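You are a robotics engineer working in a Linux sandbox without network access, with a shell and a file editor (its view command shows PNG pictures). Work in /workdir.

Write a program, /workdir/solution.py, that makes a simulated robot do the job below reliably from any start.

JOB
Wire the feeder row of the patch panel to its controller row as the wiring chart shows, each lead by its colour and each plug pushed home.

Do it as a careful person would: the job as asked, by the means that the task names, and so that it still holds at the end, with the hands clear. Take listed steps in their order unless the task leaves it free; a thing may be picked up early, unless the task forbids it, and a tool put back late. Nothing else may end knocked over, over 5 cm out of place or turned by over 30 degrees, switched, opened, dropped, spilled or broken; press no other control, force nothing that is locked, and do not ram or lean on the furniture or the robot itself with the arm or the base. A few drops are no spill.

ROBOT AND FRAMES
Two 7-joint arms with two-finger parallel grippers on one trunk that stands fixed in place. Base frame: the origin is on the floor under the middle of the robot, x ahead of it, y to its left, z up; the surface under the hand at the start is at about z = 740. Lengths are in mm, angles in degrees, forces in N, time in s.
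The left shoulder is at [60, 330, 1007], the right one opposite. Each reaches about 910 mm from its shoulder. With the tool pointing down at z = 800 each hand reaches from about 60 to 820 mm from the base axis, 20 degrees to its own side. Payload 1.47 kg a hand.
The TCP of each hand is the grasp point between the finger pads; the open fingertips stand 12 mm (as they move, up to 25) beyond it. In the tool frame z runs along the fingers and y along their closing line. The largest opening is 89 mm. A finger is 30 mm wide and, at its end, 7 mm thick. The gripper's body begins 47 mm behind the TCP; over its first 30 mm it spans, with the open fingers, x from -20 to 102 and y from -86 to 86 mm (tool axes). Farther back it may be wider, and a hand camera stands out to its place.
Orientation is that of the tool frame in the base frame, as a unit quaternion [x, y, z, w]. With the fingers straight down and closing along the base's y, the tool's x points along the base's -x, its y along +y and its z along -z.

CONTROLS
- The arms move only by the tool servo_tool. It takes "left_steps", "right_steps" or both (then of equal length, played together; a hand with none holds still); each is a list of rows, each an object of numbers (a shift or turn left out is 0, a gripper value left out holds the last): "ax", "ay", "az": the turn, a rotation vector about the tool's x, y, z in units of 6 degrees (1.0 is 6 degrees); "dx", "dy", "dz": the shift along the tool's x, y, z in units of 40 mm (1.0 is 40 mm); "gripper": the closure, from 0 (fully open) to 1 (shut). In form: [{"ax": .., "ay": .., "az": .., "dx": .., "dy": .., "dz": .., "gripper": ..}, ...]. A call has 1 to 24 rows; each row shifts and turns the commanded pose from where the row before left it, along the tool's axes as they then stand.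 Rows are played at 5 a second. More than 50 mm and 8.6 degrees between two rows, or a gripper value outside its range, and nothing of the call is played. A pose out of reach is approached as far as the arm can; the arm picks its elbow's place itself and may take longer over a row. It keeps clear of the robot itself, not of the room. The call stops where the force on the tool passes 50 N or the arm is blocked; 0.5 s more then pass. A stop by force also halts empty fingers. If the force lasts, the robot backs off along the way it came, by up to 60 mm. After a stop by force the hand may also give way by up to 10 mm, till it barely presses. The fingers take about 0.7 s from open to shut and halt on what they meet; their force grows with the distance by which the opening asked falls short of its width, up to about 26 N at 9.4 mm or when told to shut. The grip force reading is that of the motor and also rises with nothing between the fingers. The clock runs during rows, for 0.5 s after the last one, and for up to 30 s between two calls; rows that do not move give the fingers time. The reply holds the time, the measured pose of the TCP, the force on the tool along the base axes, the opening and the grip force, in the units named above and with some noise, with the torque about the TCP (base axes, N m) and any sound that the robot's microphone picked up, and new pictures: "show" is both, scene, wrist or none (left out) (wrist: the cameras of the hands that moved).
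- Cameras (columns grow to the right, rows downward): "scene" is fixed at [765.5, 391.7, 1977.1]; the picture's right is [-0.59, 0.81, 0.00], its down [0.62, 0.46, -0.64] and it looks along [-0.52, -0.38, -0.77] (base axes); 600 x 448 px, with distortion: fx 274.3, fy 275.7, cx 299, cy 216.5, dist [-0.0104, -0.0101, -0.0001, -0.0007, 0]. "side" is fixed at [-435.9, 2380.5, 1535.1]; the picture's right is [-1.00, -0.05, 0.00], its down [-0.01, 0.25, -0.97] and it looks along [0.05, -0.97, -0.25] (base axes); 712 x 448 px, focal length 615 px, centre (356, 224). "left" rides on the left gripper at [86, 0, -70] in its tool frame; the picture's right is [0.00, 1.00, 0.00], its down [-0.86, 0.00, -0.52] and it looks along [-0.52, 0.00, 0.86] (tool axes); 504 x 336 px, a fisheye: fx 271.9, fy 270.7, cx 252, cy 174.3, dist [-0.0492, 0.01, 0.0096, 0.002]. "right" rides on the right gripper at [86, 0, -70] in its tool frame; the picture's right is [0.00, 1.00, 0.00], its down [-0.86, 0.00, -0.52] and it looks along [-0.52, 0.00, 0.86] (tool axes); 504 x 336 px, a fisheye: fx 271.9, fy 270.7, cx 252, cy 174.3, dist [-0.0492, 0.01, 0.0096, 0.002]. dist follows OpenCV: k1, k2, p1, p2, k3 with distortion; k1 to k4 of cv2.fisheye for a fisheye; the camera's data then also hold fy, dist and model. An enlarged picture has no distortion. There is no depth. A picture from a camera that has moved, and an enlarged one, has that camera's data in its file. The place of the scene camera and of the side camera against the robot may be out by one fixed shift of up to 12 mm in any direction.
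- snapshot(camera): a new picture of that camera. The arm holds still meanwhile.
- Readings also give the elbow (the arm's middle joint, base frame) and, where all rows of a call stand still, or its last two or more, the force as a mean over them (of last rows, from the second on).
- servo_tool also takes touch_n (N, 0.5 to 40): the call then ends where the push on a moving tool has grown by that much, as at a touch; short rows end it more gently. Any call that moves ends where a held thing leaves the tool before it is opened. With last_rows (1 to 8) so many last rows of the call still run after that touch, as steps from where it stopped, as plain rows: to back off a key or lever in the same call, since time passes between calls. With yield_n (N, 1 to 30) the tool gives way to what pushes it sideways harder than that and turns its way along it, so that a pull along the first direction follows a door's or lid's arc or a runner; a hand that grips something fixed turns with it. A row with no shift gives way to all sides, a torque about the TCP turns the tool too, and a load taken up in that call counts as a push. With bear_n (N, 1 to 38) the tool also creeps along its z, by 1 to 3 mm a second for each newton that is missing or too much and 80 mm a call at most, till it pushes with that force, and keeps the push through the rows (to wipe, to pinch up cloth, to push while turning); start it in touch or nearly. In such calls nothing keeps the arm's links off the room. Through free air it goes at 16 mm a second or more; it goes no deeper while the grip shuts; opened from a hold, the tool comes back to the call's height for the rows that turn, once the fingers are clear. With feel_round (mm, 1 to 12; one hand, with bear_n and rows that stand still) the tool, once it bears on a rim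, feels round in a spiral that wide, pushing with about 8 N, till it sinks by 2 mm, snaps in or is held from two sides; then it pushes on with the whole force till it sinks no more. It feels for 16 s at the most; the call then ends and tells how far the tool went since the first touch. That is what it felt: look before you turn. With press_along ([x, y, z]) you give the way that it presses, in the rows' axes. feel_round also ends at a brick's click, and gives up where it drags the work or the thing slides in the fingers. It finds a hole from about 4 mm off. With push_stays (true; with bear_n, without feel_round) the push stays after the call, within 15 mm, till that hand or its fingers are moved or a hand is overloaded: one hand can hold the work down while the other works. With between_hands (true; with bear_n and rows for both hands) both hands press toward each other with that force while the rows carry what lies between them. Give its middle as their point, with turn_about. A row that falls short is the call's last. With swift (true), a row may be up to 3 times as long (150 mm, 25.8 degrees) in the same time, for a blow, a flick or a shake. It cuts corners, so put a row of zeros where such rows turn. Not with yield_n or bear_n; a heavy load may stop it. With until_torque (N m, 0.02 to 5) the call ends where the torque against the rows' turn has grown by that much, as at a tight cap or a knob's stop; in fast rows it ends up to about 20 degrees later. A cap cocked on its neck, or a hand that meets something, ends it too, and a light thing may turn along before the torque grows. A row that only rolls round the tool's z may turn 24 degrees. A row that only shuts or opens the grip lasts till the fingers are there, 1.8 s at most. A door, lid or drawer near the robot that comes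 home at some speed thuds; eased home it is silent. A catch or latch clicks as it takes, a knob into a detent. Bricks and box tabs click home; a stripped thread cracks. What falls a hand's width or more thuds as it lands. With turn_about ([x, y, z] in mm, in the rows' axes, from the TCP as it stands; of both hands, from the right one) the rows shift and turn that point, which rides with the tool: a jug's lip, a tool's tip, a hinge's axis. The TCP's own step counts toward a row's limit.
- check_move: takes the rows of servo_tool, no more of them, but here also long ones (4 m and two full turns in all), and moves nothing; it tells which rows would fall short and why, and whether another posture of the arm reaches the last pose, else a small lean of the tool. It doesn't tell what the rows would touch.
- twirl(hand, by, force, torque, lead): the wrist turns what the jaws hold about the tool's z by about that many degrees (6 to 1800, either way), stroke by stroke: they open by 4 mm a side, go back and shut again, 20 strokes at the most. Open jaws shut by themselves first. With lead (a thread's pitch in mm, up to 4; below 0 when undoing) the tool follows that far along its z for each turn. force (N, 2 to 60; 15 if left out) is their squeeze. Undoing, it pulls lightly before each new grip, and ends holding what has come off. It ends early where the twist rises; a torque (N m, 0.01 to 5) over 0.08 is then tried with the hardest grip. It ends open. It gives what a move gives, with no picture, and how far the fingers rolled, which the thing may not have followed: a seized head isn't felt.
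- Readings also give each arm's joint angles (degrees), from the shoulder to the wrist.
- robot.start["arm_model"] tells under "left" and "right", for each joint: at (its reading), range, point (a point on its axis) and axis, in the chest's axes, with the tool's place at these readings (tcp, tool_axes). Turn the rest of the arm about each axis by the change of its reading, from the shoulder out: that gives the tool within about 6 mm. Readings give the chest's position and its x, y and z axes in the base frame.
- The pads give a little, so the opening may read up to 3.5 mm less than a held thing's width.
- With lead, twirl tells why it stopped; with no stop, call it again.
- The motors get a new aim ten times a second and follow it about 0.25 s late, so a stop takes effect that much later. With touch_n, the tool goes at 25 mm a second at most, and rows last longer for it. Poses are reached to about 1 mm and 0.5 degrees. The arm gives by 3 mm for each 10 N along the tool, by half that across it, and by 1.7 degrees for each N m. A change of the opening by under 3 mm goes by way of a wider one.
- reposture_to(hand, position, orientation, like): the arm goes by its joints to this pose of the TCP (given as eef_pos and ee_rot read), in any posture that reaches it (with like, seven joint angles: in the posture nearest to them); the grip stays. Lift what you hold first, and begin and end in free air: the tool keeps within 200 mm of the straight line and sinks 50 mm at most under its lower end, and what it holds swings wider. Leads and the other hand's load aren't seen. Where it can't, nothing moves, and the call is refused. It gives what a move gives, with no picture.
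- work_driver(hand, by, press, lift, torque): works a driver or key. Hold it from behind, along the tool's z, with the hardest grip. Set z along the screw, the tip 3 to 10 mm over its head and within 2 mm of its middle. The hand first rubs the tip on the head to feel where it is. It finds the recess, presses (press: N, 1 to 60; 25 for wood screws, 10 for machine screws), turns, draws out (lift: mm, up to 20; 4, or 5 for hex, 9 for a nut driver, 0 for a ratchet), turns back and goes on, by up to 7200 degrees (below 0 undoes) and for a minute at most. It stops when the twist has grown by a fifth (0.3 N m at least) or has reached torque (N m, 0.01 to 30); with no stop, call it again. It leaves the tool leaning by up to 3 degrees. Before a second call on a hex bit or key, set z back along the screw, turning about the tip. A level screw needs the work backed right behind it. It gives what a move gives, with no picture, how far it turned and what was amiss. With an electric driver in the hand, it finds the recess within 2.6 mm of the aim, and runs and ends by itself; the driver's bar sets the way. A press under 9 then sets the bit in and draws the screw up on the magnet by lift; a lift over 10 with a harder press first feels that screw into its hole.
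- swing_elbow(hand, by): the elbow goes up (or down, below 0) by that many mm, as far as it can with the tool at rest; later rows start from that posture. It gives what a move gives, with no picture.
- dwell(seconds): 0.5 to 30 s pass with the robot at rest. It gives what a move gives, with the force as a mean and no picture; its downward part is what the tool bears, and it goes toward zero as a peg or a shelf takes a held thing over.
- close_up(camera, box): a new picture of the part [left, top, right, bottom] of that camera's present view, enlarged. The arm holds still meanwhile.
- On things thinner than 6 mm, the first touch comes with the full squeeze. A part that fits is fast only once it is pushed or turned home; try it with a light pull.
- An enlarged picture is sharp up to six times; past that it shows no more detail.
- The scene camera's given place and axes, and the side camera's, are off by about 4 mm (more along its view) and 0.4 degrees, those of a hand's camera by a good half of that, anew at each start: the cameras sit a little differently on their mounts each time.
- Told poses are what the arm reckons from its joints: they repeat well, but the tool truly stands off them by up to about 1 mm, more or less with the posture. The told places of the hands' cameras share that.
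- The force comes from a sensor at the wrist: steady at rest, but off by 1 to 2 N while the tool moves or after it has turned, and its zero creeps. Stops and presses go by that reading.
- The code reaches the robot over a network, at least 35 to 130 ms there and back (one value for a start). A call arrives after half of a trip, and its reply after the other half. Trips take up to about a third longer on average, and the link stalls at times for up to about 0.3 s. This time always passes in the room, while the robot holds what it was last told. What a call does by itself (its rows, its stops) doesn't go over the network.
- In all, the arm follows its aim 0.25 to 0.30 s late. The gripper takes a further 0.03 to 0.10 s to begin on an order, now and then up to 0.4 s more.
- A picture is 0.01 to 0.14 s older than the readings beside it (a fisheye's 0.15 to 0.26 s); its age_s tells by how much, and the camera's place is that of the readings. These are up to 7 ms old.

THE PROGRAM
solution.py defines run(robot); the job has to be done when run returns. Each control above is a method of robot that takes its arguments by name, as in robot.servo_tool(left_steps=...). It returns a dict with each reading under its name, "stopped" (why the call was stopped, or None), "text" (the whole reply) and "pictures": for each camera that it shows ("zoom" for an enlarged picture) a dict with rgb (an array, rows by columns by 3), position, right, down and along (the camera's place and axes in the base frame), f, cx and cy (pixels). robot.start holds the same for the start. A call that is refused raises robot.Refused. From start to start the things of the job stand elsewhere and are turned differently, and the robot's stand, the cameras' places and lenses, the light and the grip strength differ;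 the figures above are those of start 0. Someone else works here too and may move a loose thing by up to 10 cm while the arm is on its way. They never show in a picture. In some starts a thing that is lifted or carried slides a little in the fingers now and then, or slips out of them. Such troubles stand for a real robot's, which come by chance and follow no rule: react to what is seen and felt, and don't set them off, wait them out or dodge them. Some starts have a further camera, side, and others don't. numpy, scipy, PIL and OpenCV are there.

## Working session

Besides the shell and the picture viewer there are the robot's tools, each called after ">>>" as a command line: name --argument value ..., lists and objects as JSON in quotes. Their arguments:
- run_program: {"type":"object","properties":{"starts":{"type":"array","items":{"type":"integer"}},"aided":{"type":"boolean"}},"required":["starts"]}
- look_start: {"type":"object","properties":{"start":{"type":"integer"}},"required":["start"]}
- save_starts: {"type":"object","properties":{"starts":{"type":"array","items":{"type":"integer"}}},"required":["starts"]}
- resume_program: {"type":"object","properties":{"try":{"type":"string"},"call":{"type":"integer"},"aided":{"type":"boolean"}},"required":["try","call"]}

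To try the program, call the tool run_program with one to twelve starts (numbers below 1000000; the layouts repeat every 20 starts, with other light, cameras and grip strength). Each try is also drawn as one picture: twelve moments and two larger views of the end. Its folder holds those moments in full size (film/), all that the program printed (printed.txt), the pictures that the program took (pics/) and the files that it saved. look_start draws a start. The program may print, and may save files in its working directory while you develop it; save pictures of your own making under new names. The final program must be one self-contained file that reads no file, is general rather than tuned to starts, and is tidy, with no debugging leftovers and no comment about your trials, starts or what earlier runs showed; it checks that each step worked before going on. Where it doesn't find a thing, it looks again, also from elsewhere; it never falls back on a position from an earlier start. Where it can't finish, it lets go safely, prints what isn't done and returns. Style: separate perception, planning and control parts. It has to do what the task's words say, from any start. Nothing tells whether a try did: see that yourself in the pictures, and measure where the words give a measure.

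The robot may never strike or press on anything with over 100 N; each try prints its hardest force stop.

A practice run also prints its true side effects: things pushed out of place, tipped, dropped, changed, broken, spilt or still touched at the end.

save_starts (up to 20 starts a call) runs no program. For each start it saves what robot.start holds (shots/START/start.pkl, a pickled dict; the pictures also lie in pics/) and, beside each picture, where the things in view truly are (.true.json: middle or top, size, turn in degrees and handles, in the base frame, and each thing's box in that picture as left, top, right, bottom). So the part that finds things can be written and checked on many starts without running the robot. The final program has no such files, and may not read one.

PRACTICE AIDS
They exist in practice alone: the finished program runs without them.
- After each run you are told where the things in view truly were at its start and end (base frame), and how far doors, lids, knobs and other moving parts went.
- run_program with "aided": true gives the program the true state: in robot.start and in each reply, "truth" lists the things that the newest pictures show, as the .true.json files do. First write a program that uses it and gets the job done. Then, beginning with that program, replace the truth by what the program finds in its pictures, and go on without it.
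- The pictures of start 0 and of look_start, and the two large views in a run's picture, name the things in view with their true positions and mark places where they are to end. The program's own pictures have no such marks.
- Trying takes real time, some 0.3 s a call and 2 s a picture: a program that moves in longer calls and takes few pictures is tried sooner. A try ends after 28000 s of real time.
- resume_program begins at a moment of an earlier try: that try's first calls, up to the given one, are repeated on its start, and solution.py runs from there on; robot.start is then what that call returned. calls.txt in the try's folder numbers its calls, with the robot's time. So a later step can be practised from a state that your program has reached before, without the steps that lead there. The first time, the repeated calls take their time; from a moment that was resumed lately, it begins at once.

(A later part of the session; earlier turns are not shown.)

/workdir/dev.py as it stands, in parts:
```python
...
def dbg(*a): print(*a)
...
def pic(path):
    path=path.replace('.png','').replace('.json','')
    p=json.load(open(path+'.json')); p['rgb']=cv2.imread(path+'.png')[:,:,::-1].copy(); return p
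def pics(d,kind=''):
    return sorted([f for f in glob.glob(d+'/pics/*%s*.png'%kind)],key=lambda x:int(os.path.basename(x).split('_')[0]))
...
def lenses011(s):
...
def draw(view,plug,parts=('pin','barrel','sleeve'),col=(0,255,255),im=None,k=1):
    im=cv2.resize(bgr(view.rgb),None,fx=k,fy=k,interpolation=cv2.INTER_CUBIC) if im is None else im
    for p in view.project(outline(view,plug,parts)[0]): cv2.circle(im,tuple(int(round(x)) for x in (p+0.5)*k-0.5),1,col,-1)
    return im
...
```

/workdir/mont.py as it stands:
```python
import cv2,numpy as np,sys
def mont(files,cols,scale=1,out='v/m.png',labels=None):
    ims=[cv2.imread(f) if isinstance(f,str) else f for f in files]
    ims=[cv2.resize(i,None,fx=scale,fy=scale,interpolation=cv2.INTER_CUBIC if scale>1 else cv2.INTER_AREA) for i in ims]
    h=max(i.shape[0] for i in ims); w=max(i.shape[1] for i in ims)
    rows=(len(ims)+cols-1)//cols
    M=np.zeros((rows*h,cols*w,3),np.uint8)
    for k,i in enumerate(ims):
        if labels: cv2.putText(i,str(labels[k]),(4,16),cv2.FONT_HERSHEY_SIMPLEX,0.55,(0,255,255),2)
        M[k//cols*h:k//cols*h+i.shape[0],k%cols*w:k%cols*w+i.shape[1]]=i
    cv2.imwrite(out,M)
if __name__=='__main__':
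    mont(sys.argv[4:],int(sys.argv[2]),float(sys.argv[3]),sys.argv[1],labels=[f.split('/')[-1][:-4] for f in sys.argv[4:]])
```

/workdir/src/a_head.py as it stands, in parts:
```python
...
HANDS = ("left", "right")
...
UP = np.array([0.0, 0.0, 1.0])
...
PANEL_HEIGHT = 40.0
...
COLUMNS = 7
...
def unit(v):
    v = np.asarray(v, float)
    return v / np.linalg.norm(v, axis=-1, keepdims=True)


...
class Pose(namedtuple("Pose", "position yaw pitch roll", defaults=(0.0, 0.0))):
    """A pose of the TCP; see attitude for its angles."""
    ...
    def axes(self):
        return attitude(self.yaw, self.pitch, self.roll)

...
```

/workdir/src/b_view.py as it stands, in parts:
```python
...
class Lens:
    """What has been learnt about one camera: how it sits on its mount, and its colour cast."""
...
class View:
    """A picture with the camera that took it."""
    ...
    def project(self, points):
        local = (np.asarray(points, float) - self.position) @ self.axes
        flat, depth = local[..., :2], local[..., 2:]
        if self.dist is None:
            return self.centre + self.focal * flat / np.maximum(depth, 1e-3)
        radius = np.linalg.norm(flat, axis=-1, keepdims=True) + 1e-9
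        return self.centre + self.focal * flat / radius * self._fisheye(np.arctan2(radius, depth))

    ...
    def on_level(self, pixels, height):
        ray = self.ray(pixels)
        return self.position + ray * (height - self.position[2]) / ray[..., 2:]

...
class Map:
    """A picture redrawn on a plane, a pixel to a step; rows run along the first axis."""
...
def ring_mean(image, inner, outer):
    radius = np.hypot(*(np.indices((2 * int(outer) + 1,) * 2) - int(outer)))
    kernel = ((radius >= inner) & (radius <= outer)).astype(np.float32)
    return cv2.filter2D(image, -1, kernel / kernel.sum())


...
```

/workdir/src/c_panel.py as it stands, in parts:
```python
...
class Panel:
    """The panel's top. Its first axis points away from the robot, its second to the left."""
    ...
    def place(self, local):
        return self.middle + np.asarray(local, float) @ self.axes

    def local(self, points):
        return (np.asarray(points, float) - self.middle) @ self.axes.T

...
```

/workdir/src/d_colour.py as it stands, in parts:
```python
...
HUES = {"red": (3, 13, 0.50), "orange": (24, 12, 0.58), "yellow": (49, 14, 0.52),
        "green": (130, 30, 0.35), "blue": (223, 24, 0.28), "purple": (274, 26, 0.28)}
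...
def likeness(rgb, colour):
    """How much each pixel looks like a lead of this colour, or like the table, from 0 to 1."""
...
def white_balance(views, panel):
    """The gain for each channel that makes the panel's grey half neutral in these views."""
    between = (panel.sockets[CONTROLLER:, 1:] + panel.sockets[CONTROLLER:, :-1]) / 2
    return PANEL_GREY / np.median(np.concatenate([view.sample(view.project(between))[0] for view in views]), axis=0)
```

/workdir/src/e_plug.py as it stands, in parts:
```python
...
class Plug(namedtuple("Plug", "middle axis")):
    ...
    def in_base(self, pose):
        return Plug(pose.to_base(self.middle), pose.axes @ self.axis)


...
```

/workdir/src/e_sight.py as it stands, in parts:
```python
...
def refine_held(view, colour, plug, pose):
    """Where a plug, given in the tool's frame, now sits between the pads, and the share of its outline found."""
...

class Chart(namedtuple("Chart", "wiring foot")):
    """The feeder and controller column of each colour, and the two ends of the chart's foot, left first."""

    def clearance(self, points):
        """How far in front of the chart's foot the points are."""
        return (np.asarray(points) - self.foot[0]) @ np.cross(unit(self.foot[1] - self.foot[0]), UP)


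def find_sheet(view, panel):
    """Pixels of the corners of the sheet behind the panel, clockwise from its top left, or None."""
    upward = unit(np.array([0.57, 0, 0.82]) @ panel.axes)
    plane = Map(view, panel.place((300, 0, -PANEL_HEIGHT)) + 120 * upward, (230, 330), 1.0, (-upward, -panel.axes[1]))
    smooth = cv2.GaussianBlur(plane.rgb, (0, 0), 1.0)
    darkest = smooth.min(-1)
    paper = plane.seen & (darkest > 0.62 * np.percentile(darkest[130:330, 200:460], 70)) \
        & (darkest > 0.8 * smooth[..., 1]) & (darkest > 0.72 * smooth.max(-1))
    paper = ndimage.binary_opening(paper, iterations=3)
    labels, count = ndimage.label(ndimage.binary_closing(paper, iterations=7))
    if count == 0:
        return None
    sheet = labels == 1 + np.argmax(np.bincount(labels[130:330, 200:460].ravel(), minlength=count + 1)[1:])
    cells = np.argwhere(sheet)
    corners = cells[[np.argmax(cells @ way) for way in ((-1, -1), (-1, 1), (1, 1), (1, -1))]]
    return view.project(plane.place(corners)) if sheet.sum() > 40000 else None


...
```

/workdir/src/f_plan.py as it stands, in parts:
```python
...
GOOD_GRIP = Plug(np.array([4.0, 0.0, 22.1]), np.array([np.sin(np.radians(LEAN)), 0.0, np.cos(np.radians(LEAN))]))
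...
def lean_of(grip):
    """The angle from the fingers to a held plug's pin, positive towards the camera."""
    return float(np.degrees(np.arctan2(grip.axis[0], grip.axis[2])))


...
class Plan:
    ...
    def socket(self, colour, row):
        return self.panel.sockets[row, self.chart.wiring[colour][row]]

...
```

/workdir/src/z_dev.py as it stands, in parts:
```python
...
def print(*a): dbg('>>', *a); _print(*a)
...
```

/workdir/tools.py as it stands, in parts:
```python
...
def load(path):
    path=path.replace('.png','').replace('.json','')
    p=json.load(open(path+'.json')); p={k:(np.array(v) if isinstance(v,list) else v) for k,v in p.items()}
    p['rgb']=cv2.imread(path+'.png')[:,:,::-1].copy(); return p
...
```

```bash
cd /workdir; grep -v "^  #" runs/012_start0/dev.txt | cut -c1-220 | head -12; echo; grep -v "^  #" runs/012_start1/dev.txt | cut -c1-200 | grep -v STEP | head -90; python3 - <<'E'
from dev import *
f=pics('runs/012_start0')[-3:]+pics('runs/012_start8')[-3:]
mont(f,3,0.9,'v/a.png')
E
```

```text
panel [323.77 109.18 780.72] -0.04064091594172923 {'left': array([-1.81,  0.5 , -5.82, -0.17,  0.13,  0.18]), 'right': array([ 1.42, -0.04,  2.68, -0.02,  0.02, -0.03])}
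chart [[ 0.7   2.71  3.72  1.7  -0.3   4.73]
 [-0.35  3.97  1.36  2.23  0.51  4.83]] [2.06 0.94]
chart [[ 0.65  2.67  3.72  1.64 -0.33  4.81]
 [-0.28  4.39  1.52  2.45  0.6   5.4 ]] [ 3.14 15.09]
chart [[ 0.75  2.77  3.81  1.75 -0.25  4.85]
 [-0.24  4.36  1.57  2.49  0.66  5.31]] [1.16 5.99]
Traceback (most recent call last):
  File "solution.py", line 1296, in run
    try: _run(spy)
         ~~~~^^^^^
  File "solution.py", line 1250, in run

panel [475.43 -89.13 780.88] 0.19564743275646215 {'left': array([ 1.13, -0.01, -2.8 ,  0.14,  0.48, -0.06]), 'right': array([ 0.64, -1.36,  1.86, -0.05,  0.09,  0.07])}
chart [[ 0.96  2.96  3.99  1.95 -0.01  5.04]
 [ 0.33  5.16  2.21  3.17  1.26  6.18]] [ 3.15 11.76]
chart Chart(wiring={'red': (1, 0), 'orange': (3, 5), 'yellow': (4, 2), 'green': (2, 3), 'blue': (0, 1), 'purple': (5, 6), 'white': (6, 4)}, foot=array([[ 812.37,  186.79,  740.88],
       [ 806.69, -242.61,  740.88]]))
candidate white 1.0 Plug(middle=array([ 595.43, -100.78,  747.88]), axis=array([ 0.38, -0.92,  0.  ]))
confirm Plug(middle=array([ 597.23, -102.12,  748.75]), axis=array([ 0.45, -0.89,  0.04])) 1.0 0.0
confirm Plug(middle=array([633.04, -84.25, 747.94]), axis=array([ 0.44, -0.9 ,  0.05])) 1.0 0.0
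pick right 1.0 Plug(middle=array([633.04, -84.25, 747.94]), axis=array([ 0.44, -0.9 ,  0.05])) [np.float64(0.53), np.float64(1.06), np.float64(0.0), np.float64(0.36), np.float64(0.33), np.float64(0.59
confirm Plug(middle=array([633.91, -84.05, 748.8 ]), axis=array([ 0.45, -0.89,  0.04])) 0.89 0.0
hanging Plug(middle=array([637.13,   8.86, 812.38]), axis=array([-0.09, -0.15, -0.99]))
  zoom Plug(middle=array([637.68,   6.3 , 810.63]), axis=array([-0.09, -0.12, -0.99])) 1.0
  zoom Plug(middle=array([637.64,   6.26, 810.58]), axis=array([-0.09, -0.12, -0.99])) 1.0
  near Plug(middle=array([638.11,   6.25, 810.4 ]), axis=array([-0.09, -0.12, -0.99])) 0.9
held left [ 3.13 -0.43 21.63] 34.3 tip [20.05 -0.65 46.4 ] 0.28
hanging Plug(middle=array([623.82,  15.43, 816.56]), axis=array([ 0.08, -0.  , -1.  ]))
  zoom Plug(middle=array([624.53,  10.01, 820.26]), axis=array([ 0.07,  0.02, -1.  ])) 1.0
  zoom Plug(middle=array([624.55,  10.05, 820.2 ]), axis=array([ 0.07,  0.02, -1.  ])) 1.0
  near Plug(middle=array([624.71,  11.47, 819.44]), axis=array([ 0.06,  0.1 , -0.99])) 0.95
held right [ 5.03 -0.94 21.38] 36.4 tip [22.81 -0.41 45.54] 0.62
held left [ 4.39  1.61 22.03] 36.1 tip [22.05  1.88 46.28] 0.55
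held left [ 4.3   1.62 21.54] 36.4 tip [22.11  1.92 45.68] 0.57
hole [ 0.74  0.13 -0.23]
       ["stopped in row 6 (left hand): the force on the tool changed by as much as was asked; the commanded pose now lies on the row's line, as far along as the tool got"]
entered -1.2 [0.  0.5 1.3] [ 0.17 -1.08  1.39]
       ['the left tool went since the first touch: [1.2, 6.3, -9.9]', 'stopped in row 3 (left hand): it sank and bears again, or is held from two sides; the commanded pose is now the measured one']
felt 8.5 [-0.2 -0.4  1.4] [ 0.78  3.78 -8.3 ]
       ["stopped in row 11 (left hand): the force on the tool changed by as much as was asked; the commanded pose now lies on the row's line, as far along as the tool got"]
pushed 9.1 [ 0.3 -0.8  1. ] [ 0.77  2.77 -8.85] []
       ['heard: snap']
pushed 14.9 [-4.1  2.7 13.5] [  0.58   1.63 -14.65] ['heard: snap']
held right [ 5.71 -0.36 21.06] 36.3 tip [23.48 -0.08 45.23] 0.75
held right [ 4.71 -0.38 22.8 ] 35.4 tip [22.08 -0.18 47.26] 0.6
hole [-0.29 -0.15  0.35]
       ["stopped in row 7 (right hand): the force on the tool changed by as much as was asked; the commanded pose now lies on the row's line, as far along as the tool got"]
entered 1.6 [-0.5  0.2  0.7] [-0.11 -0.32 -1.95]
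       ['the right tool went since the first touch: [0.6, -0.5, -6.1]', 'heard: snap', 'stopped in row 3 (right hand): it sank and bears again, or is held from two sides; the commanded pose is now the
felt 15.7 [-0.4  0.1  0.8] [ -0.55   0.03 -16.08]
       ["stopped in row 9 (right hand): the force on the tool changed by as much as was asked; the commanded pose now lies on the row's line, as far along as the tool got"]
pushed 15.7 [-0.1  0.4  1.1] [ -0.47  -0.04 -16.06] ['heard: snap']
candidate purple 1.0 Plug(middle=array([692.43, 117.22, 747.88]), axis=array([0.13, 0.99, 0.  ]))
confirm Plug(middle=array([692.25, 118.24, 748.66]), axis=array([0.05, 1.  , 0.03])) 0.95 0.14
confirm Plug(middle=array([740.57, 114.18, 748.06]), axis=array([0.11, 0.99, 0.05])) 0.99 0.0
pick left 1.0 Plug(middle=array([740.57, 114.18, 748.06]), axis=array([0.11, 0.99, 0.05])) [np.float64(0.33), np.float64(0.43), np.float64(0.08), np.float64(0.18)]
confirm Plug(middle=array([742.62, 115.23, 749.45]), axis=array([0.11, 0.99, 0.02])) 1.0 0.0
hanging Plug(middle=array([636.32,   2.31, 803.63]), axis=array([-0.06,  0.06, -1.  ]))
  zoom Plug(middle=array([635.52,  -5.  , 810.64]), axis=array([-0.05,  0.09, -0.99])) 1.0
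  zoom Plug(middle=array([635.61,  -5.04, 810.64]), axis=array([-0.05,  0.09, -0.99])) 1.0
  near Plug(middle=array([635.39,  -5.44, 811.68]), axis=array([-0.05,  0.05, -1.  ])) 0.96
held right [ 4.12 -1.01 21.89] 36.2 tip [21.83 -1.18 46.11] 0.64
hanging Plug(middle=array([630.96, -16.05, 815.38]), axis=array([ 0.  ,  0.22, -0.98]))
  zoom Plug(middle=array([631.78,  -6.82, 822.11]), axis=array([ 0.01,  0.06, -1.  ])) 0.96
  zoom Plug(middle=array([631.79,  -6.51, 822.44]), axis=array([ 0.01,  0.06, -1.  ])) 0.99
  near Plug(middle=array([631.85,  -6.63, 822.72]), axis=array([ 0.01,  0.07, -1.  ])) 0.97
held left [ 2.75  1.52 23.81] 37.1 tip [20.83  1.49 47.74] 0.83
held left [ 2.69  1.52 23.37] 38.1 tip [21.19  1.55 46.99] 0.62
held left [ 3.75  1.09 22.64] 36.8 tip [21.74  1.18 46.65] 0.72
hole [ 0.6   0.03 -0.04]
       ["stopped in row 7 (left hand): the force on the tool changed by as much as was asked; the commanded pose now lies on the row's line, as far along as the tool got"]
entered 1.0 [-0.9  0.7  1.2] [ 0.42  0.05 -0.98]
       ['the left tool went since the first touch: [-0.6, 1.0, -10.4]', 'stopped in row 3 (left hand): it sank and bears again, or is held from two sides; the commanded pose is now the measured one']
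felt 11.5 [-0.4 -1.   1.6] [ -0.23   0.59 -11.48]
       ["stopped in row 10 (left hand): the force on the tool changed by as much as was asked; the commanded pose now lies on the row's line, as far along as the tool got"]
pushed 11.7 [-0.7 -0.5  1.8] [ -0.22   0.61 -11.69] []
       ['heard: snap']
pushed 15.6 [-3.9  3.2 12.4] [  0.     0.15 -15.55] ['heard: snap']
held right [ 5.37 -0.35 20.94] 35.7 tip [22.87 -0.35 45.31] 0.71
held right [ 5.09 -0.21 20.94] 38.2 tip [23.64 -0.09 44.51] 0.77
hole [-0.56 -0.7   0.28]
       ["stopped in row 6 (right hand): the force on the tool changed by as much as was asked; the commanded pose now lies on the row's line, as far along as the tool got"]
entered -0.5 [-0.2  0.1  0.9] [0.19 0.3  0.19]
       ['the right tool went since the first touch: [1.1, -0.9, -10.2]', 'stopped in row 3 (right hand): it sank and bears again, or is held from two sides; the commanded pose is now the measured one'
felt 10.0 [0.1 0.1 0.2] [  1.37  -1.03 -10.27]
       ["stopped in row 9 (right hand): the force on the tool changed by as much as was asked; the commanded pose now lies on the row's line, as far along as the tool got"]
pushed 10.2 [-0.5  0.3  0.3] [  1.45  -1.   -10.45] []
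       ["stopped in row 10 (right hand): the force on the tool changed by as much as was asked; the commanded pose now lies on the row's line, as far along as the tool got"]
pushed 10.7 [-0.5  0.1 -0.5] [  1.64  -1.12 -11.02] []
held right [ 5.53 -0.29 20.17] 39.8 tip [24.73 -0.17 43.22] 0.68
held right [ 4.81 -0.34 21.03] 36.6 tip [22.7  -0.28 45.11] 0.75
hole [-0.49 -0.6   0.29]
entered 7.2 [-0.4 -2.9  2.5] [ 0.48 -0.28 -7.51]
       ['heard: snap', "stopped in row 17 (right hand): the force on the tool changed by as much as was asked; the commanded pose now lies on the row's line, as far along as the tool got"]
pushed 14.6 [-0.2 -0.7  0.1] [  0.67  -0.17 -14.93] ['heard: snap']
```

View /workdir/v/a.png

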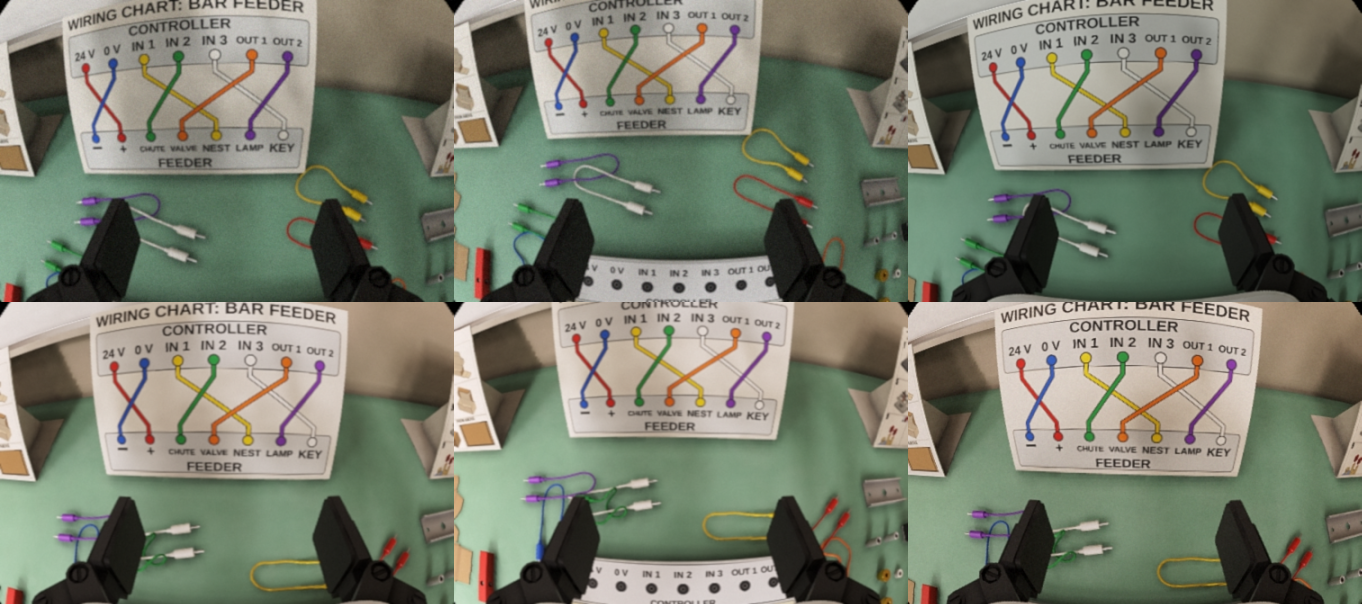

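```bash
cd /workdir; python3 - <<'E'
p='src/e_sight.py'; s=open(p).read()
i=s.index('def find_sheet')
s=s[:i]+'''def chart_plane(view, middle, rightward):
    """The picture redrawn on a leaning sheet whose foot has this middle; rows run down the sheet."""
    upward = np.cos(np.radians(CHART_LEAN)) * UP + np.sin(np.radians(CHART_LEAN)) * np.cross(UP, rightward)
    return Map(view, middle + 120 * upward, (230, 330), 1.0, (-upward, rightward))


def find_foot(view, panel):
    """The left and the right end of the foot of the sheet behind the panel, or None."""
    plane = chart_plane(view, panel.place((300, 0, -PANEL_HEIGHT)), -panel.axes[1])
    smooth = cv2.GaussianBlur(plane.rgb, (0, 0), 1.0)
    darkest, middle = smooth.min(-1), np.s_[130:330, 200:460]
    paper = plane.seen & (darkest > 0.5 * np.percentile(darkest[middle], 70)) & (darkest > 0.72 * smooth.max(-1)) \\
        & (likeness(smooth, "table") < 0.5)
    paper = ndimage.binary_closing(ndimage.binary_opening(paper, iterations=2), np.ones((5, 5)))
    labels, count = ndimage.label(ndimage.binary_opening(paper, np.ones((15, 15))))
    if count == 0:
        return None
    cells = np.argwhere(labels == 1 + np.argmax(np.bincount(labels[middle].ravel(), minlength=count + 1)[1:]))
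    cells = cells[cells[:, 0] > cells[:, 0].max() - 70]
    corners = cells[[np.argmax(cells @ way) for way in ((1, -1), (1, 1))]]
    foot = view.on_level(view.project(plane.place(corners)), panel.table)
    return foot if np.linalg.norm(foot[1] - foot[0]) > 250 else None


def read_chart(view, panel):
    """The chart, or None if it does not read as one lead to each socket.

    Its lower row of dots is the feeder's. The white line joins the two dots that no other colour takes.
    """
    foot = find_foot(view, panel)
    if foot is None:
        return None
    half = int(np.linalg.norm(foot[1] - foot[0]) / 2) - 10
    sheet = chart_plane(view, foot.mean(0), unit(foot[1] - foot[0])).rgb[80:335, max(330 - half, 0):331 + half]
    ends = {}
    for colour in HUES:
        cells = np.argwhere(ring_mean(likeness(sheet, colour), 0, 5) > 0.75)
        if len(cells) < 50:
            return None
        ends[colour] = [cells[np.abs(cells[:, 0] - end) < 5].mean(0) for end in (cells[:, 0].max(), cells[:, 0].min())]
    dots = np.array(list(ends.values()))
    pitch = np.median(np.diff(np.sort(dots[..., 1], axis=0), axis=0), axis=0)
    exact = (dots[..., 1] - sheet.shape[1] / 2) / pitch + (COLUMNS - 1) / 2
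    columns = np.round(exact).astype(int)
    spare = [set(range(COLUMNS)) - set(row) for row in columns.T]
    dbg('chart', np.abs(exact - columns).max().round(2), np.ptp(dots[..., 0], axis=0), dots[..., 0].mean(0), half)
    if np.abs(exact - columns).max() > 0.35 or np.ptp(dots[..., 0], axis=0).max() > 20 \\
            or any(len(free) != 1 for free in spare):
        return None
    wiring = {colour: tuple(map(int, pair)) for colour, pair in zip(ends, columns)}
    wiring["white"] = tuple(free.pop() for free in spare)
    return Chart(wiring, foot)
'''
s=s.replace('''class Chart(''','''CHART_LEAN = 35.0


class Chart(''')
open(p,'w').write(s)
E
cat >> dev.py <<'E'
import re
def setup(d):
    """panel, lenses of a dev run"""
    t=open(d+'/dev.txt').read(); l=[x for x in t.split('\n') if x.startswith('panel')][0]
    n=[float(x) for x in re.findall(r'-?\d+\.?\d*(?:e-?\d+)?',l)]
    panel=Panel(n[:3],n[3]); L={}; f=[x for x in pics(d) if '000_' not in x]
    for k,h in enumerate(HANDS):
        L[h]=Lens(); L[h].mount=np.array(n[4+6*k:10+6*k]); L[h].gain=white_balance([View(pic(x),L[h]) for x in f[1+4*k:5+4*k]],panel)
    return panel,L
def handof(d,n):
    return re.search(r'#%d (?:snapshot|close_up) (\w+)'%n,open(d+'/dev.txt').read()).group(1)
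def vw(d,n,L): return View(pic(glob.glob(d+'/pics/%03d_*.png'%n)[0]),L[handof(d,n)])
E
cat > t_x.py <<'E'
from dev import *
for s in (0,1,8,19):
    d=f'runs/012_start{s}'; panel,L=setup(d); f=[x for x in pics(d) if '000_' not in x]
    for x in f[9:12 if s in (0,8) else 10]:
        v=View(pic(x),L[x.split('_')[-1][:-4]]); c=read_chart(v,panel); print(s,c and (list(c.wiring.values()),panel.local(c.foot).ravel()))
for s in (1,5,6,8,12,13,15,19):
    panel,L,vs=lenses011(s); f=find_foot(vs[7],panel); print(s,None if f is None else panel.local(f).ravel())
E
python3 t_x.py
```

```text
chart 0.07 [0.99 1.07] [204.09  65.84] 204
0 ([(1, 0), (3, 5), (4, 2), (2, 3), (0, 1), (5, 6), (6, 4)], array([ 307.4 ,  286.49,  -40.  ,  313.89, -142.03,  -40.  ]))
chart 0.06 [1.1  1.16] [204.02  66.67] 204
0 ([(1, 0), (3, 5), (4, 2), (2, 3), (0, 1), (5, 6), (6, 4)], array([ 308.72,  286.73,  -40.  ,  314.28, -141.77,  -40.  ]))
chart 0.06 [1.06 1.17] [204.93  67.02] 204
0 ([(1, 0), (3, 5), (4, 2), (2, 3), (0, 1), (5, 6), (6, 4)], array([ 307.99,  284.82,  -40.  ,  314.24, -143.28,  -40.  ]))
chart 0.07 [1.79 1.85] [204.42  65.21] 203
1 ([(1, 0), (3, 5), (4, 2), (2, 3), (0, 1), (5, 6), (6, 4)], array([ 336.72,  272.98,  -40.  ,  329.61, -154.22,  -40.  ]))
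chart 0.02 [0.2  0.89] [203.71  65.79] 204
8 ([(1, 0), (3, 5), (4, 2), (2, 3), (0, 1), (5, 6), (6, 4)], array([ 316.16,  237.84,  -40.  ,  305.26, -191.09,  -40.  ]))
chart 0.02 [1.05 1.18] [203.84  66.54] 204
8 ([(1, 0), (3, 5), (4, 2), (2, 3), (0, 1), (5, 6), (6, 4)], array([ 316.48,  237.32,  -40.  ,  306.47, -191.37,  -40.  ]))
chart 0.02 [0.93 0.97] [205.33  67.12] 205
8 ([(1, 0), (3, 5), (4, 2), (2, 3), (0, 1), (5, 6), (6, 4)], array([ 317.29,  238.63,  -40.  ,  305.93, -191.4 ,  -40.  ]))
chart 0.09 [0.93 1.01] [206.13  65.72] 205
19 ([(1, 0), (3, 5), (4, 2), (2, 3), (0, 1), (5, 6), (6, 4)], array([ 301.02,  125.26,  -40.  ,  345.53, -304.24,  -40.  ]))
1 [ 337.9   277.58  -40.    331.68 -152.82  -40.  ]
5 [ 302.08  130.68  -40.    315.15 -301.57  -40.  ]
6 [ 318.6   262.32  -40.    295.87 -167.17  -40.  ]
8 [ 318.4   240.06  -40.    306.29 -193.13  -40.  ]
12 [ 312.73  244.85  -40.    291.95 -185.    -40.  ]
13 [ 325.54  183.65  -40.    307.41 -247.69  -40.  ]
15 [ 281.22  183.45  -40.    329.09 -244.28  -40.  ]
19 [ 296.92  126.92  -40.    340.11 -299.87  -40.  ]
```

```bash
cd /workdir; grep -v "^  #" runs/012_start19/dev.txt | grep -v "STEP\|stopped in\|candidate" | sed 's/Plug(middle=array//; s/axis=array//' | cut -c1-150 | tail -n +4; grep -n "#\(6[0-9]\|7[0-9]\|8[0-9]\) " runs/012_start1/dev.txt | cut -c1-170
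```

```text
chart [[ 1.07  3.14  4.15  2.12 -0.    5.14]
 [ 0.13  4.91  2.09  3.04  1.12  5.8 ]] [ 4.75 13.94]
chart Chart(wiring={'red': (1, 0), 'orange': (3, 5), 'yellow': (4, 2), 'green': (2, 3), 'blue': (0, 1), 'purple': (5, 6), 'white': (6, 4)}, foot=array
       [ 669.1 , -390.85,  740.36]]))
confirm ([ 486.59, -152.44,  747.98]), ([-0.04, -1.  ,  0.04])) 0.99 0.0
confirm ([ 526.63, -154.49,  747.79]), ([-0.05, -1.  ,  0.03])) 1.0 0.0
pick right 1.0 ([ 486.59, -152.44,  747.98]), ([-0.04, -1.  ,  0.04])) [np.float64(0.51), np.float64(0.69), np.float64(0.0), np.float64(0.1), np.float
confirm ([ 486.26, -151.91,  748.47]), ([-0.04, -1.  ,  0.04])) 1.0 0.0
hanging ([486.93,   9.45, 811.48]), ([ 0.06, -0.17, -0.98]))
  zoom ([487.54,   2.16, 805.75]), ([ 0.06, -0.12, -0.99])) 0.99
  zoom ([487.62,   2.22, 805.78]), ([ 0.06, -0.11, -0.99])) 0.99
  near ([487.21,   2.22, 804.8 ]), ([ 0.06, -0.12, -0.99])) 0.81
held left [ 4.81 -0.24 21.85] 34.6 tip [21.85  0.22 46.53] 0.69
hanging ([477.48,  -0.87, 821.85]), ([-0.05,  0.08, -1.  ]))
  zoom ([477.03,   3.01, 819.3 ]), ([-0.05,  0.03, -1.  ])) 0.92
  zoom ([477.04,   2.89, 819.41]), ([-0.05,  0.03, -1.  ])) 0.92
  near ([477.3 ,   3.61, 818.49]), ([-0.05,  0.06, -1.  ])) 0.89
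held right [ 4.37  0.62 22.91] 36.7 tip [22.3   1.05 46.96] 0.63
held left [ 4.55 -0.46 22.51] 35.7 tip [22.04 -0.03 46.88] 0.81
held left [ 4.39 -0.18 22.91] 38.1 tip [22.89  0.19 46.52] 0.75
hole [ 1.12  0.07 -0.1 ]
entered -0.2 [ 0.7 -0.5  2.8] [-0.44 -0.55  0.26]
felt 12.0 [ 0.8 -2.   2.7] [  0.5    1.53 -11.92]
pushed 16.5 [ 0.2 -0.9  2.7] [  0.18  -0.03 -16.43] ['heard: snap']
held right [ 5.39 -0.21 24.43] 38.8 tip [24.17  0.13 47.82] 0.51
held right [ 5.87 -0.22 27.19] 37.4 tip [24.11  0.   51.  ] 0.46
hole [-0.41 -0.14  0.61]
entered 6.5 [0.3 0.2 1.2] [ 0.27 -0.43 -7.14]
pushed 18.9 [0.7 1.3 0.5] [ -0.03  -0.14 -19.55] ['heard: snap']
confirm ([542.83,  36.71, 748.18]), ([0.34, 0.94, 0.06])) 0.95 0.02
confirm ([566.17,  16.25, 748.6 ]), ([0.8 , 0.6 , 0.04])) 0.9 0.03
confirm ([524.15,  -9.01, 747.32]), ([0.7 , 0.72, 0.  ])) 0.12 0.12
pick left 1.0 ([542.83,  36.71, 748.18]), ([0.34, 0.94, 0.06])) [np.float64(0.04), np.float64(0.14), np.float64(0.16), np.float64(0.4), np.float64(0.0
confirm ([544.09,  37.29, 748.78]), ([0.34, 0.94, 0.06])) 1.0 0.02
hanging ([469.59,  -6.63, 808.72]), ([-0.1 , -0.1 , -0.99]))
  zoom ([469.93, -10.94, 813.79]), ([-0.1 , -0.01, -0.99])) 1.0
  zoom ([470.57,  -9.35, 813.46]), ([-0.1 , -0.01, -1.  ])) 1.0
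  near ([470.85, -10.26, 814.73]), ([-0.1 , -0.02, -1.  ])) 0.96
held right [ 4.33  0.61 22.26] 36.7 tip [22.24  0.27 46.32] 0.79
hanging ([473.94, -12.03, 826.45]), ([ 0.  , -0.01, -1.  ]))
  zoom ([474.78, -12.21, 827.11]), ([ 0.01,  0.02, -1.  ])) 0.97
  near ([474.69, -11.42, 827.84]), ([ 0.  ,  0.05, -1.  ])) 0.97
held left [ 4.07 -0.13 23.13] 35.4 tip [21.46  0.43 47.57] 0.92
held left [ 4.15  0.06 23.31] 36.3 tip [21.89  0.61 47.5 ] 0.93
held left [ 4.   -0.05 23.49] 36.9 tip [22.02  0.43 47.47] 0.93
hole [ 0.99  0.18 -0.3 ]
entered 2.0 [0.8 1.8 0.4] [ 0.34  0.09 -1.75]
felt 16.1 [ 1.8 -0.5  0.7] [  0.69  -0.63 -15.81]
pushed 16.2 [1.  1.1 1.3] [  0.92  -0.72 -15.88] ['heard: snap']
held right [ 3.44 -0.3  22.66] 38.6 tip [22.18 -0.45 46.09] 0.9
held right [ 3.89 -0.45 22.22] 37.6 tip [22.18 -0.49 46.  ] 0.81
hole [-0.47 -0.07  0.81]
entered 4.9 [ 0.8 -0.9  3.2] [ 0.65 -0.18 -5.75]
pushed 14.6 [0.3 0.2 1.2] [  0.35  -0.07 -15.45] ['heard: snap']
83:  #60 t=101.4 dwell {'seconds': 0.6}
84:  #61 close_up right [209, 71, 308, 170]
86:  #62 t=103.7 servo R n=7  p=[624.6, -45.4, 839.7] F=[0.0, -0.2, 0.0] op=44.0 J=[1, 36, 21, 98, 34, 42, 82]
87:  #63 close_up right [188, 176, 312, 300]
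89:  #64 t=105.7 servo R n=6  p=[624.9, 1.6, 840.6] F=[0.0, 0.1, -0.1] op=44.0 J=[5, 38, 21, 95, 33, 40, 86]
90:  #65 t=107.0 servo R n=1  p=[624.9, 1.6, 840.6] F=[0.1, 0.1, -0.3] op=14.1 J=[5, 38, 21, 95, 33, 40, 86]
91:  #66 close_up right [179, 150, 321, 291]
94:  #67 t=112.2 servo L n=22  p=[443.5, -174.9, 879.9] F=[-0.1, -0.1, -1.0] op=14.1 J=[33, 25, 18, 110, 39, 24, 105]
95:  #67 t=112.2 servo R n=22  p=[577.5, -301.1, 930.8] F=[0.1, 0.2, -0.3] op=14.1 J=[-22, 30, 16, 87, 21, 87, 48]
96:  #68 close_up left [178, 150, 315, 287]
98:  #69 t=115.3 servo L n=11  p=[440.9, -214.6, 836.7] F=[0.0, 0.0, -1.1] op=14.1 J=[36, 34, 19, 104, 41, 19, 103]
99:  #70 close_up left [172, 131, 328, 286]
102:  #71 t=116.7 servo L n=3  p=[442.0, -214.9, 834.1] F=[0.1, -0.2, -1.1] op=14.1 J=[36, 35, 20, 104, 42, 18, 102]
103:  #72 t=118.5 servo L n=8 {'touch_n': 6} p=[441.9, -215.7, 831.9] F=[0.1, 0.3, 0.2] op=14.1 J=[36, 35, 20, 104, 42, 18, 102]
106:  #73 t=128.6 servo L n=3 {'bear_n': 14, 'feel_round': 4} p=[443.2, -209.7, 822.0] F=[-0.1, -0.6, 0.3] op=14.1 J=[32, 36, 23, 105, 45, 18, 96]
109:  #74 t=131.5 servo L n=16 {'touch_n': 13} p=[443.1, -210.5, 821.4] F=[0.4, -1.0, -0.1] op=14.1 J=[32, 37, 23, 105, 45, 17, 96]
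112:  #75 t=135.1 servo L n=15 {'touch_n': 16} p=[442.9, -211.2, 815.5] F=[-4.0, 2.5, 12.4] op=14.1 J=[31, 38, 24, 104, 46, 16, 94]
115:  #76 t=137.0 servo L n=1  p=[442.8, -211.2, 815.4] F=[0.1, 0.0, -0.1] op=25.5 J=[31, 38, 24, 104, 46, 16, 94]
116:  #77 t=138.4 servo L n=4  p=[444.0, -166.7, 862.6] F=[-0.1, -0.1, -0.1] op=25.5 J=[27, 27, 24, 112, 47, 22, 94]
117:  #78 t=142.8 servo L n=18  p=[379.6, 339.4, 1050.3] F=[-0.7, 0.3, 0.3] op=25.5 J=[8, -32, -8, 132, -4, 80, 2]
118:  #79 t=143.8 repos L n=0  p=[379.9, 339.8, 1050.3] F=[-0.7, 0.1, 0.3] op=25.5 J=[-2, -31, 0, 132, 0, 79, -2]
120:  #80 t=146.4 servo R n=10  p=[550.9, -158.8, 881.0] F=[0.0, -0.3, -0.2] op=13.6 J=[-6, 39, 22, 81, 11, 89, 41]
121:  #81 close_up right [176, 148, 319, 291]
123:  #82 t=149.5 servo R n=11  p=[514.7, -137.5, 836.6] F=[0.0, -0.3, -0.2] op=13.6 J=[-6, 36, 22, 94, 13, 79, 40]
124:  #83 close_up right [167, 127, 331, 291]
127:  #84 t=151.0 servo R n=3  p=[517.0, -138.6, 836.5] F=[0.1, -0.2, -0.5] op=13.6 J=[-5, 36, 22, 94, 12, 79, 40]
128:  #85 t=153.1 servo R n=8 {'touch_n': 6} p=[516.3, -139.1, 830.6] F=[-0.4, 0.0, 0.2] op=13.6 J=[-5, 36, 22, 94, 12, 78, 40]
131:  #86 t=157.2 servo R n=3 {'bear_n': 14, 'feel_round': 4} p=[516.6, -139.3, 816.3] F=[-0.3, -0.1, 0.3] op=13.6 J=[-5, 38, 21, 93, 12, 77, 39]
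134:  #87 t=159.7 servo R n=9 {'touch_n': 13} p=[516.8, -139.3, 816.3] F=[0.0, 0.2, 0.6] op=13.6 J=[-5, 39, 21, 93, 12, 78, 39]
137:  #88 t=160.7 servo R n=1  p=[516.8, -139.3, 816.3] F=[0.1, 0.0, 0.1] op=25.5 J=[-5, 39, 21, 93, 12, 78, 39]
138:  #89 t=162.2 servo R n=4  p=[553.6, -160.5, 872.7] F=[0.3, 0.0, 0.0] op=25.5 J=[-6, 40, 20, 80, 11, 89, 40]
```

```bash
cd /workdir; cat > t_held.py <<'E'
from dev import *
def helds(d):
    """(call number, hand, colour, pose, at socket?) of each in-hand picture"""
    log=pickle.load(open(d+'/log.pkl','rb')); st={}; P={}
    for n,name,kw,l in log:
        st={**st,**l}; P[n]=st
    out=[]; last=None; col=None; lines=open(d+'/dev.txt').read().split('\n')
    for k,x in enumerate(lines):
        m=re.match(r'  #(\d+) close_up',x)
        if m: last=int(m.group(1))
        if x.startswith('STEP'): col=x.split()[1]
        if x.startswith('held'):
            h=x.split()[1]; s=P[last]; axes=Rotation.from_quat(s[h+'_ee_rot']).as_matrix()
            yaw,pitch,roll=Rotation.from_matrix(axes*[1.,-1,-1]).as_euler('ZYX',degrees=True)
            out.append((last,h,col,Pose(np.array(s[h+'_eef_pos']),yaw,-pitch,roll),lines[k+1].startswith('hole')))
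    return out
if __name__=='__main__':
    ims=[]
    for s in (1,19):
        d=f'runs/012_start{s}'; panel,L=setup(d)
        for n,h,c,pose,at in helds(d):
            if c!='white': continue
            v=vw(d,n,L); g,sup=refine_held(v,c,GOOD_GRIP,pose); print(n,h,g.middle,lean_of(g),sup)
            ims.append(draw(v,g.in_base(pose))[:,100:400])
    mont(ims,6,0.8,'v/a.png')
E
python3 t_held.py
```

```text
Traceback (most recent call last):
  File "/workdir/t_held.py", line 23, in <module>
    v=vw(d,n,L); g,sup=refine_held(v,c,GOOD_GRIP,pose); print(n,h,g.middle,lean_of(g),sup)
  File "/workdir/dev.py", line 45, in vw
    def vw(d,n,L): return View(pic(glob.glob(d+'/pics/%03d_*.png'%n)[0]),L[handof(d,n)])
                                   ~~~~~~~~~~~~~~~~~~~~~~~~~~~~~~~~~^^^
IndexError: list index out of range
```

View /workdir/v/a.png

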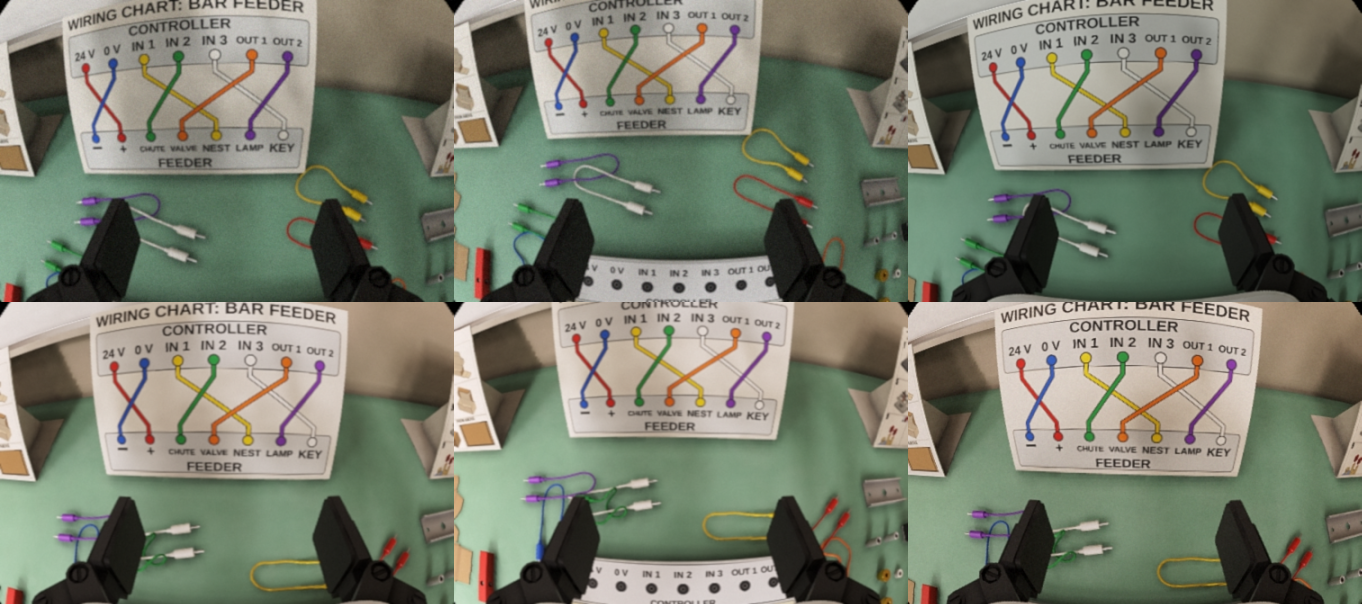

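```bash
cd /workdir; cat >> dev.py <<'E'
def picfile(d,n):
    calls=[int(x) for x in re.findall(r'#(\d+) (?:snapshot|close_up) ',open(d+'/dev.txt').read())]
    return [x for x in pics(d) if '/000_' not in x][calls.index(n)]
def vw(d,n,L): return View(pic(picfile(d,n)),L[handof(d,n)])
E
python3 t_held.py
```

```text
54 left [ 3.06 -0.42 21.7 ] 34.28193405387048 0.26865671641791045
66 right [ 5.04 -0.93 21.38] 36.35398868239014 0.6231884057971014
68 left [ 4.38  1.61 22.02] 36.028513265500656 0.5465116279069767
70 left [ 4.31  1.59 21.51] 36.37658507443123 0.6219512195121951
81 right [ 5.65 -0.3  21.15] 36.35741240138157 0.7647058823529411
83 right [ 4.51 -0.33 23.11] 35.48885600306201 0.6438356164383562
56 left [ 4.8  -0.24 21.85] 34.61614590935886 0.6857142857142857
68 right [ 4.38  0.62 22.9 ] 36.68618211258581 0.647887323943662
70 left [ 4.4  -0.39 22.59] 36.52111065422409 0.7887323943661971
72 left [ 4.41 -0.13 22.86] 38.25668092769976 0.7162162162162162
82 right [ 4.2  -0.22 22.62] 37.012882124540475 0.6388888888888888
84 right [ 3.87 -0.18 23.79] 37.67405088100362 0.6052631578947368
```

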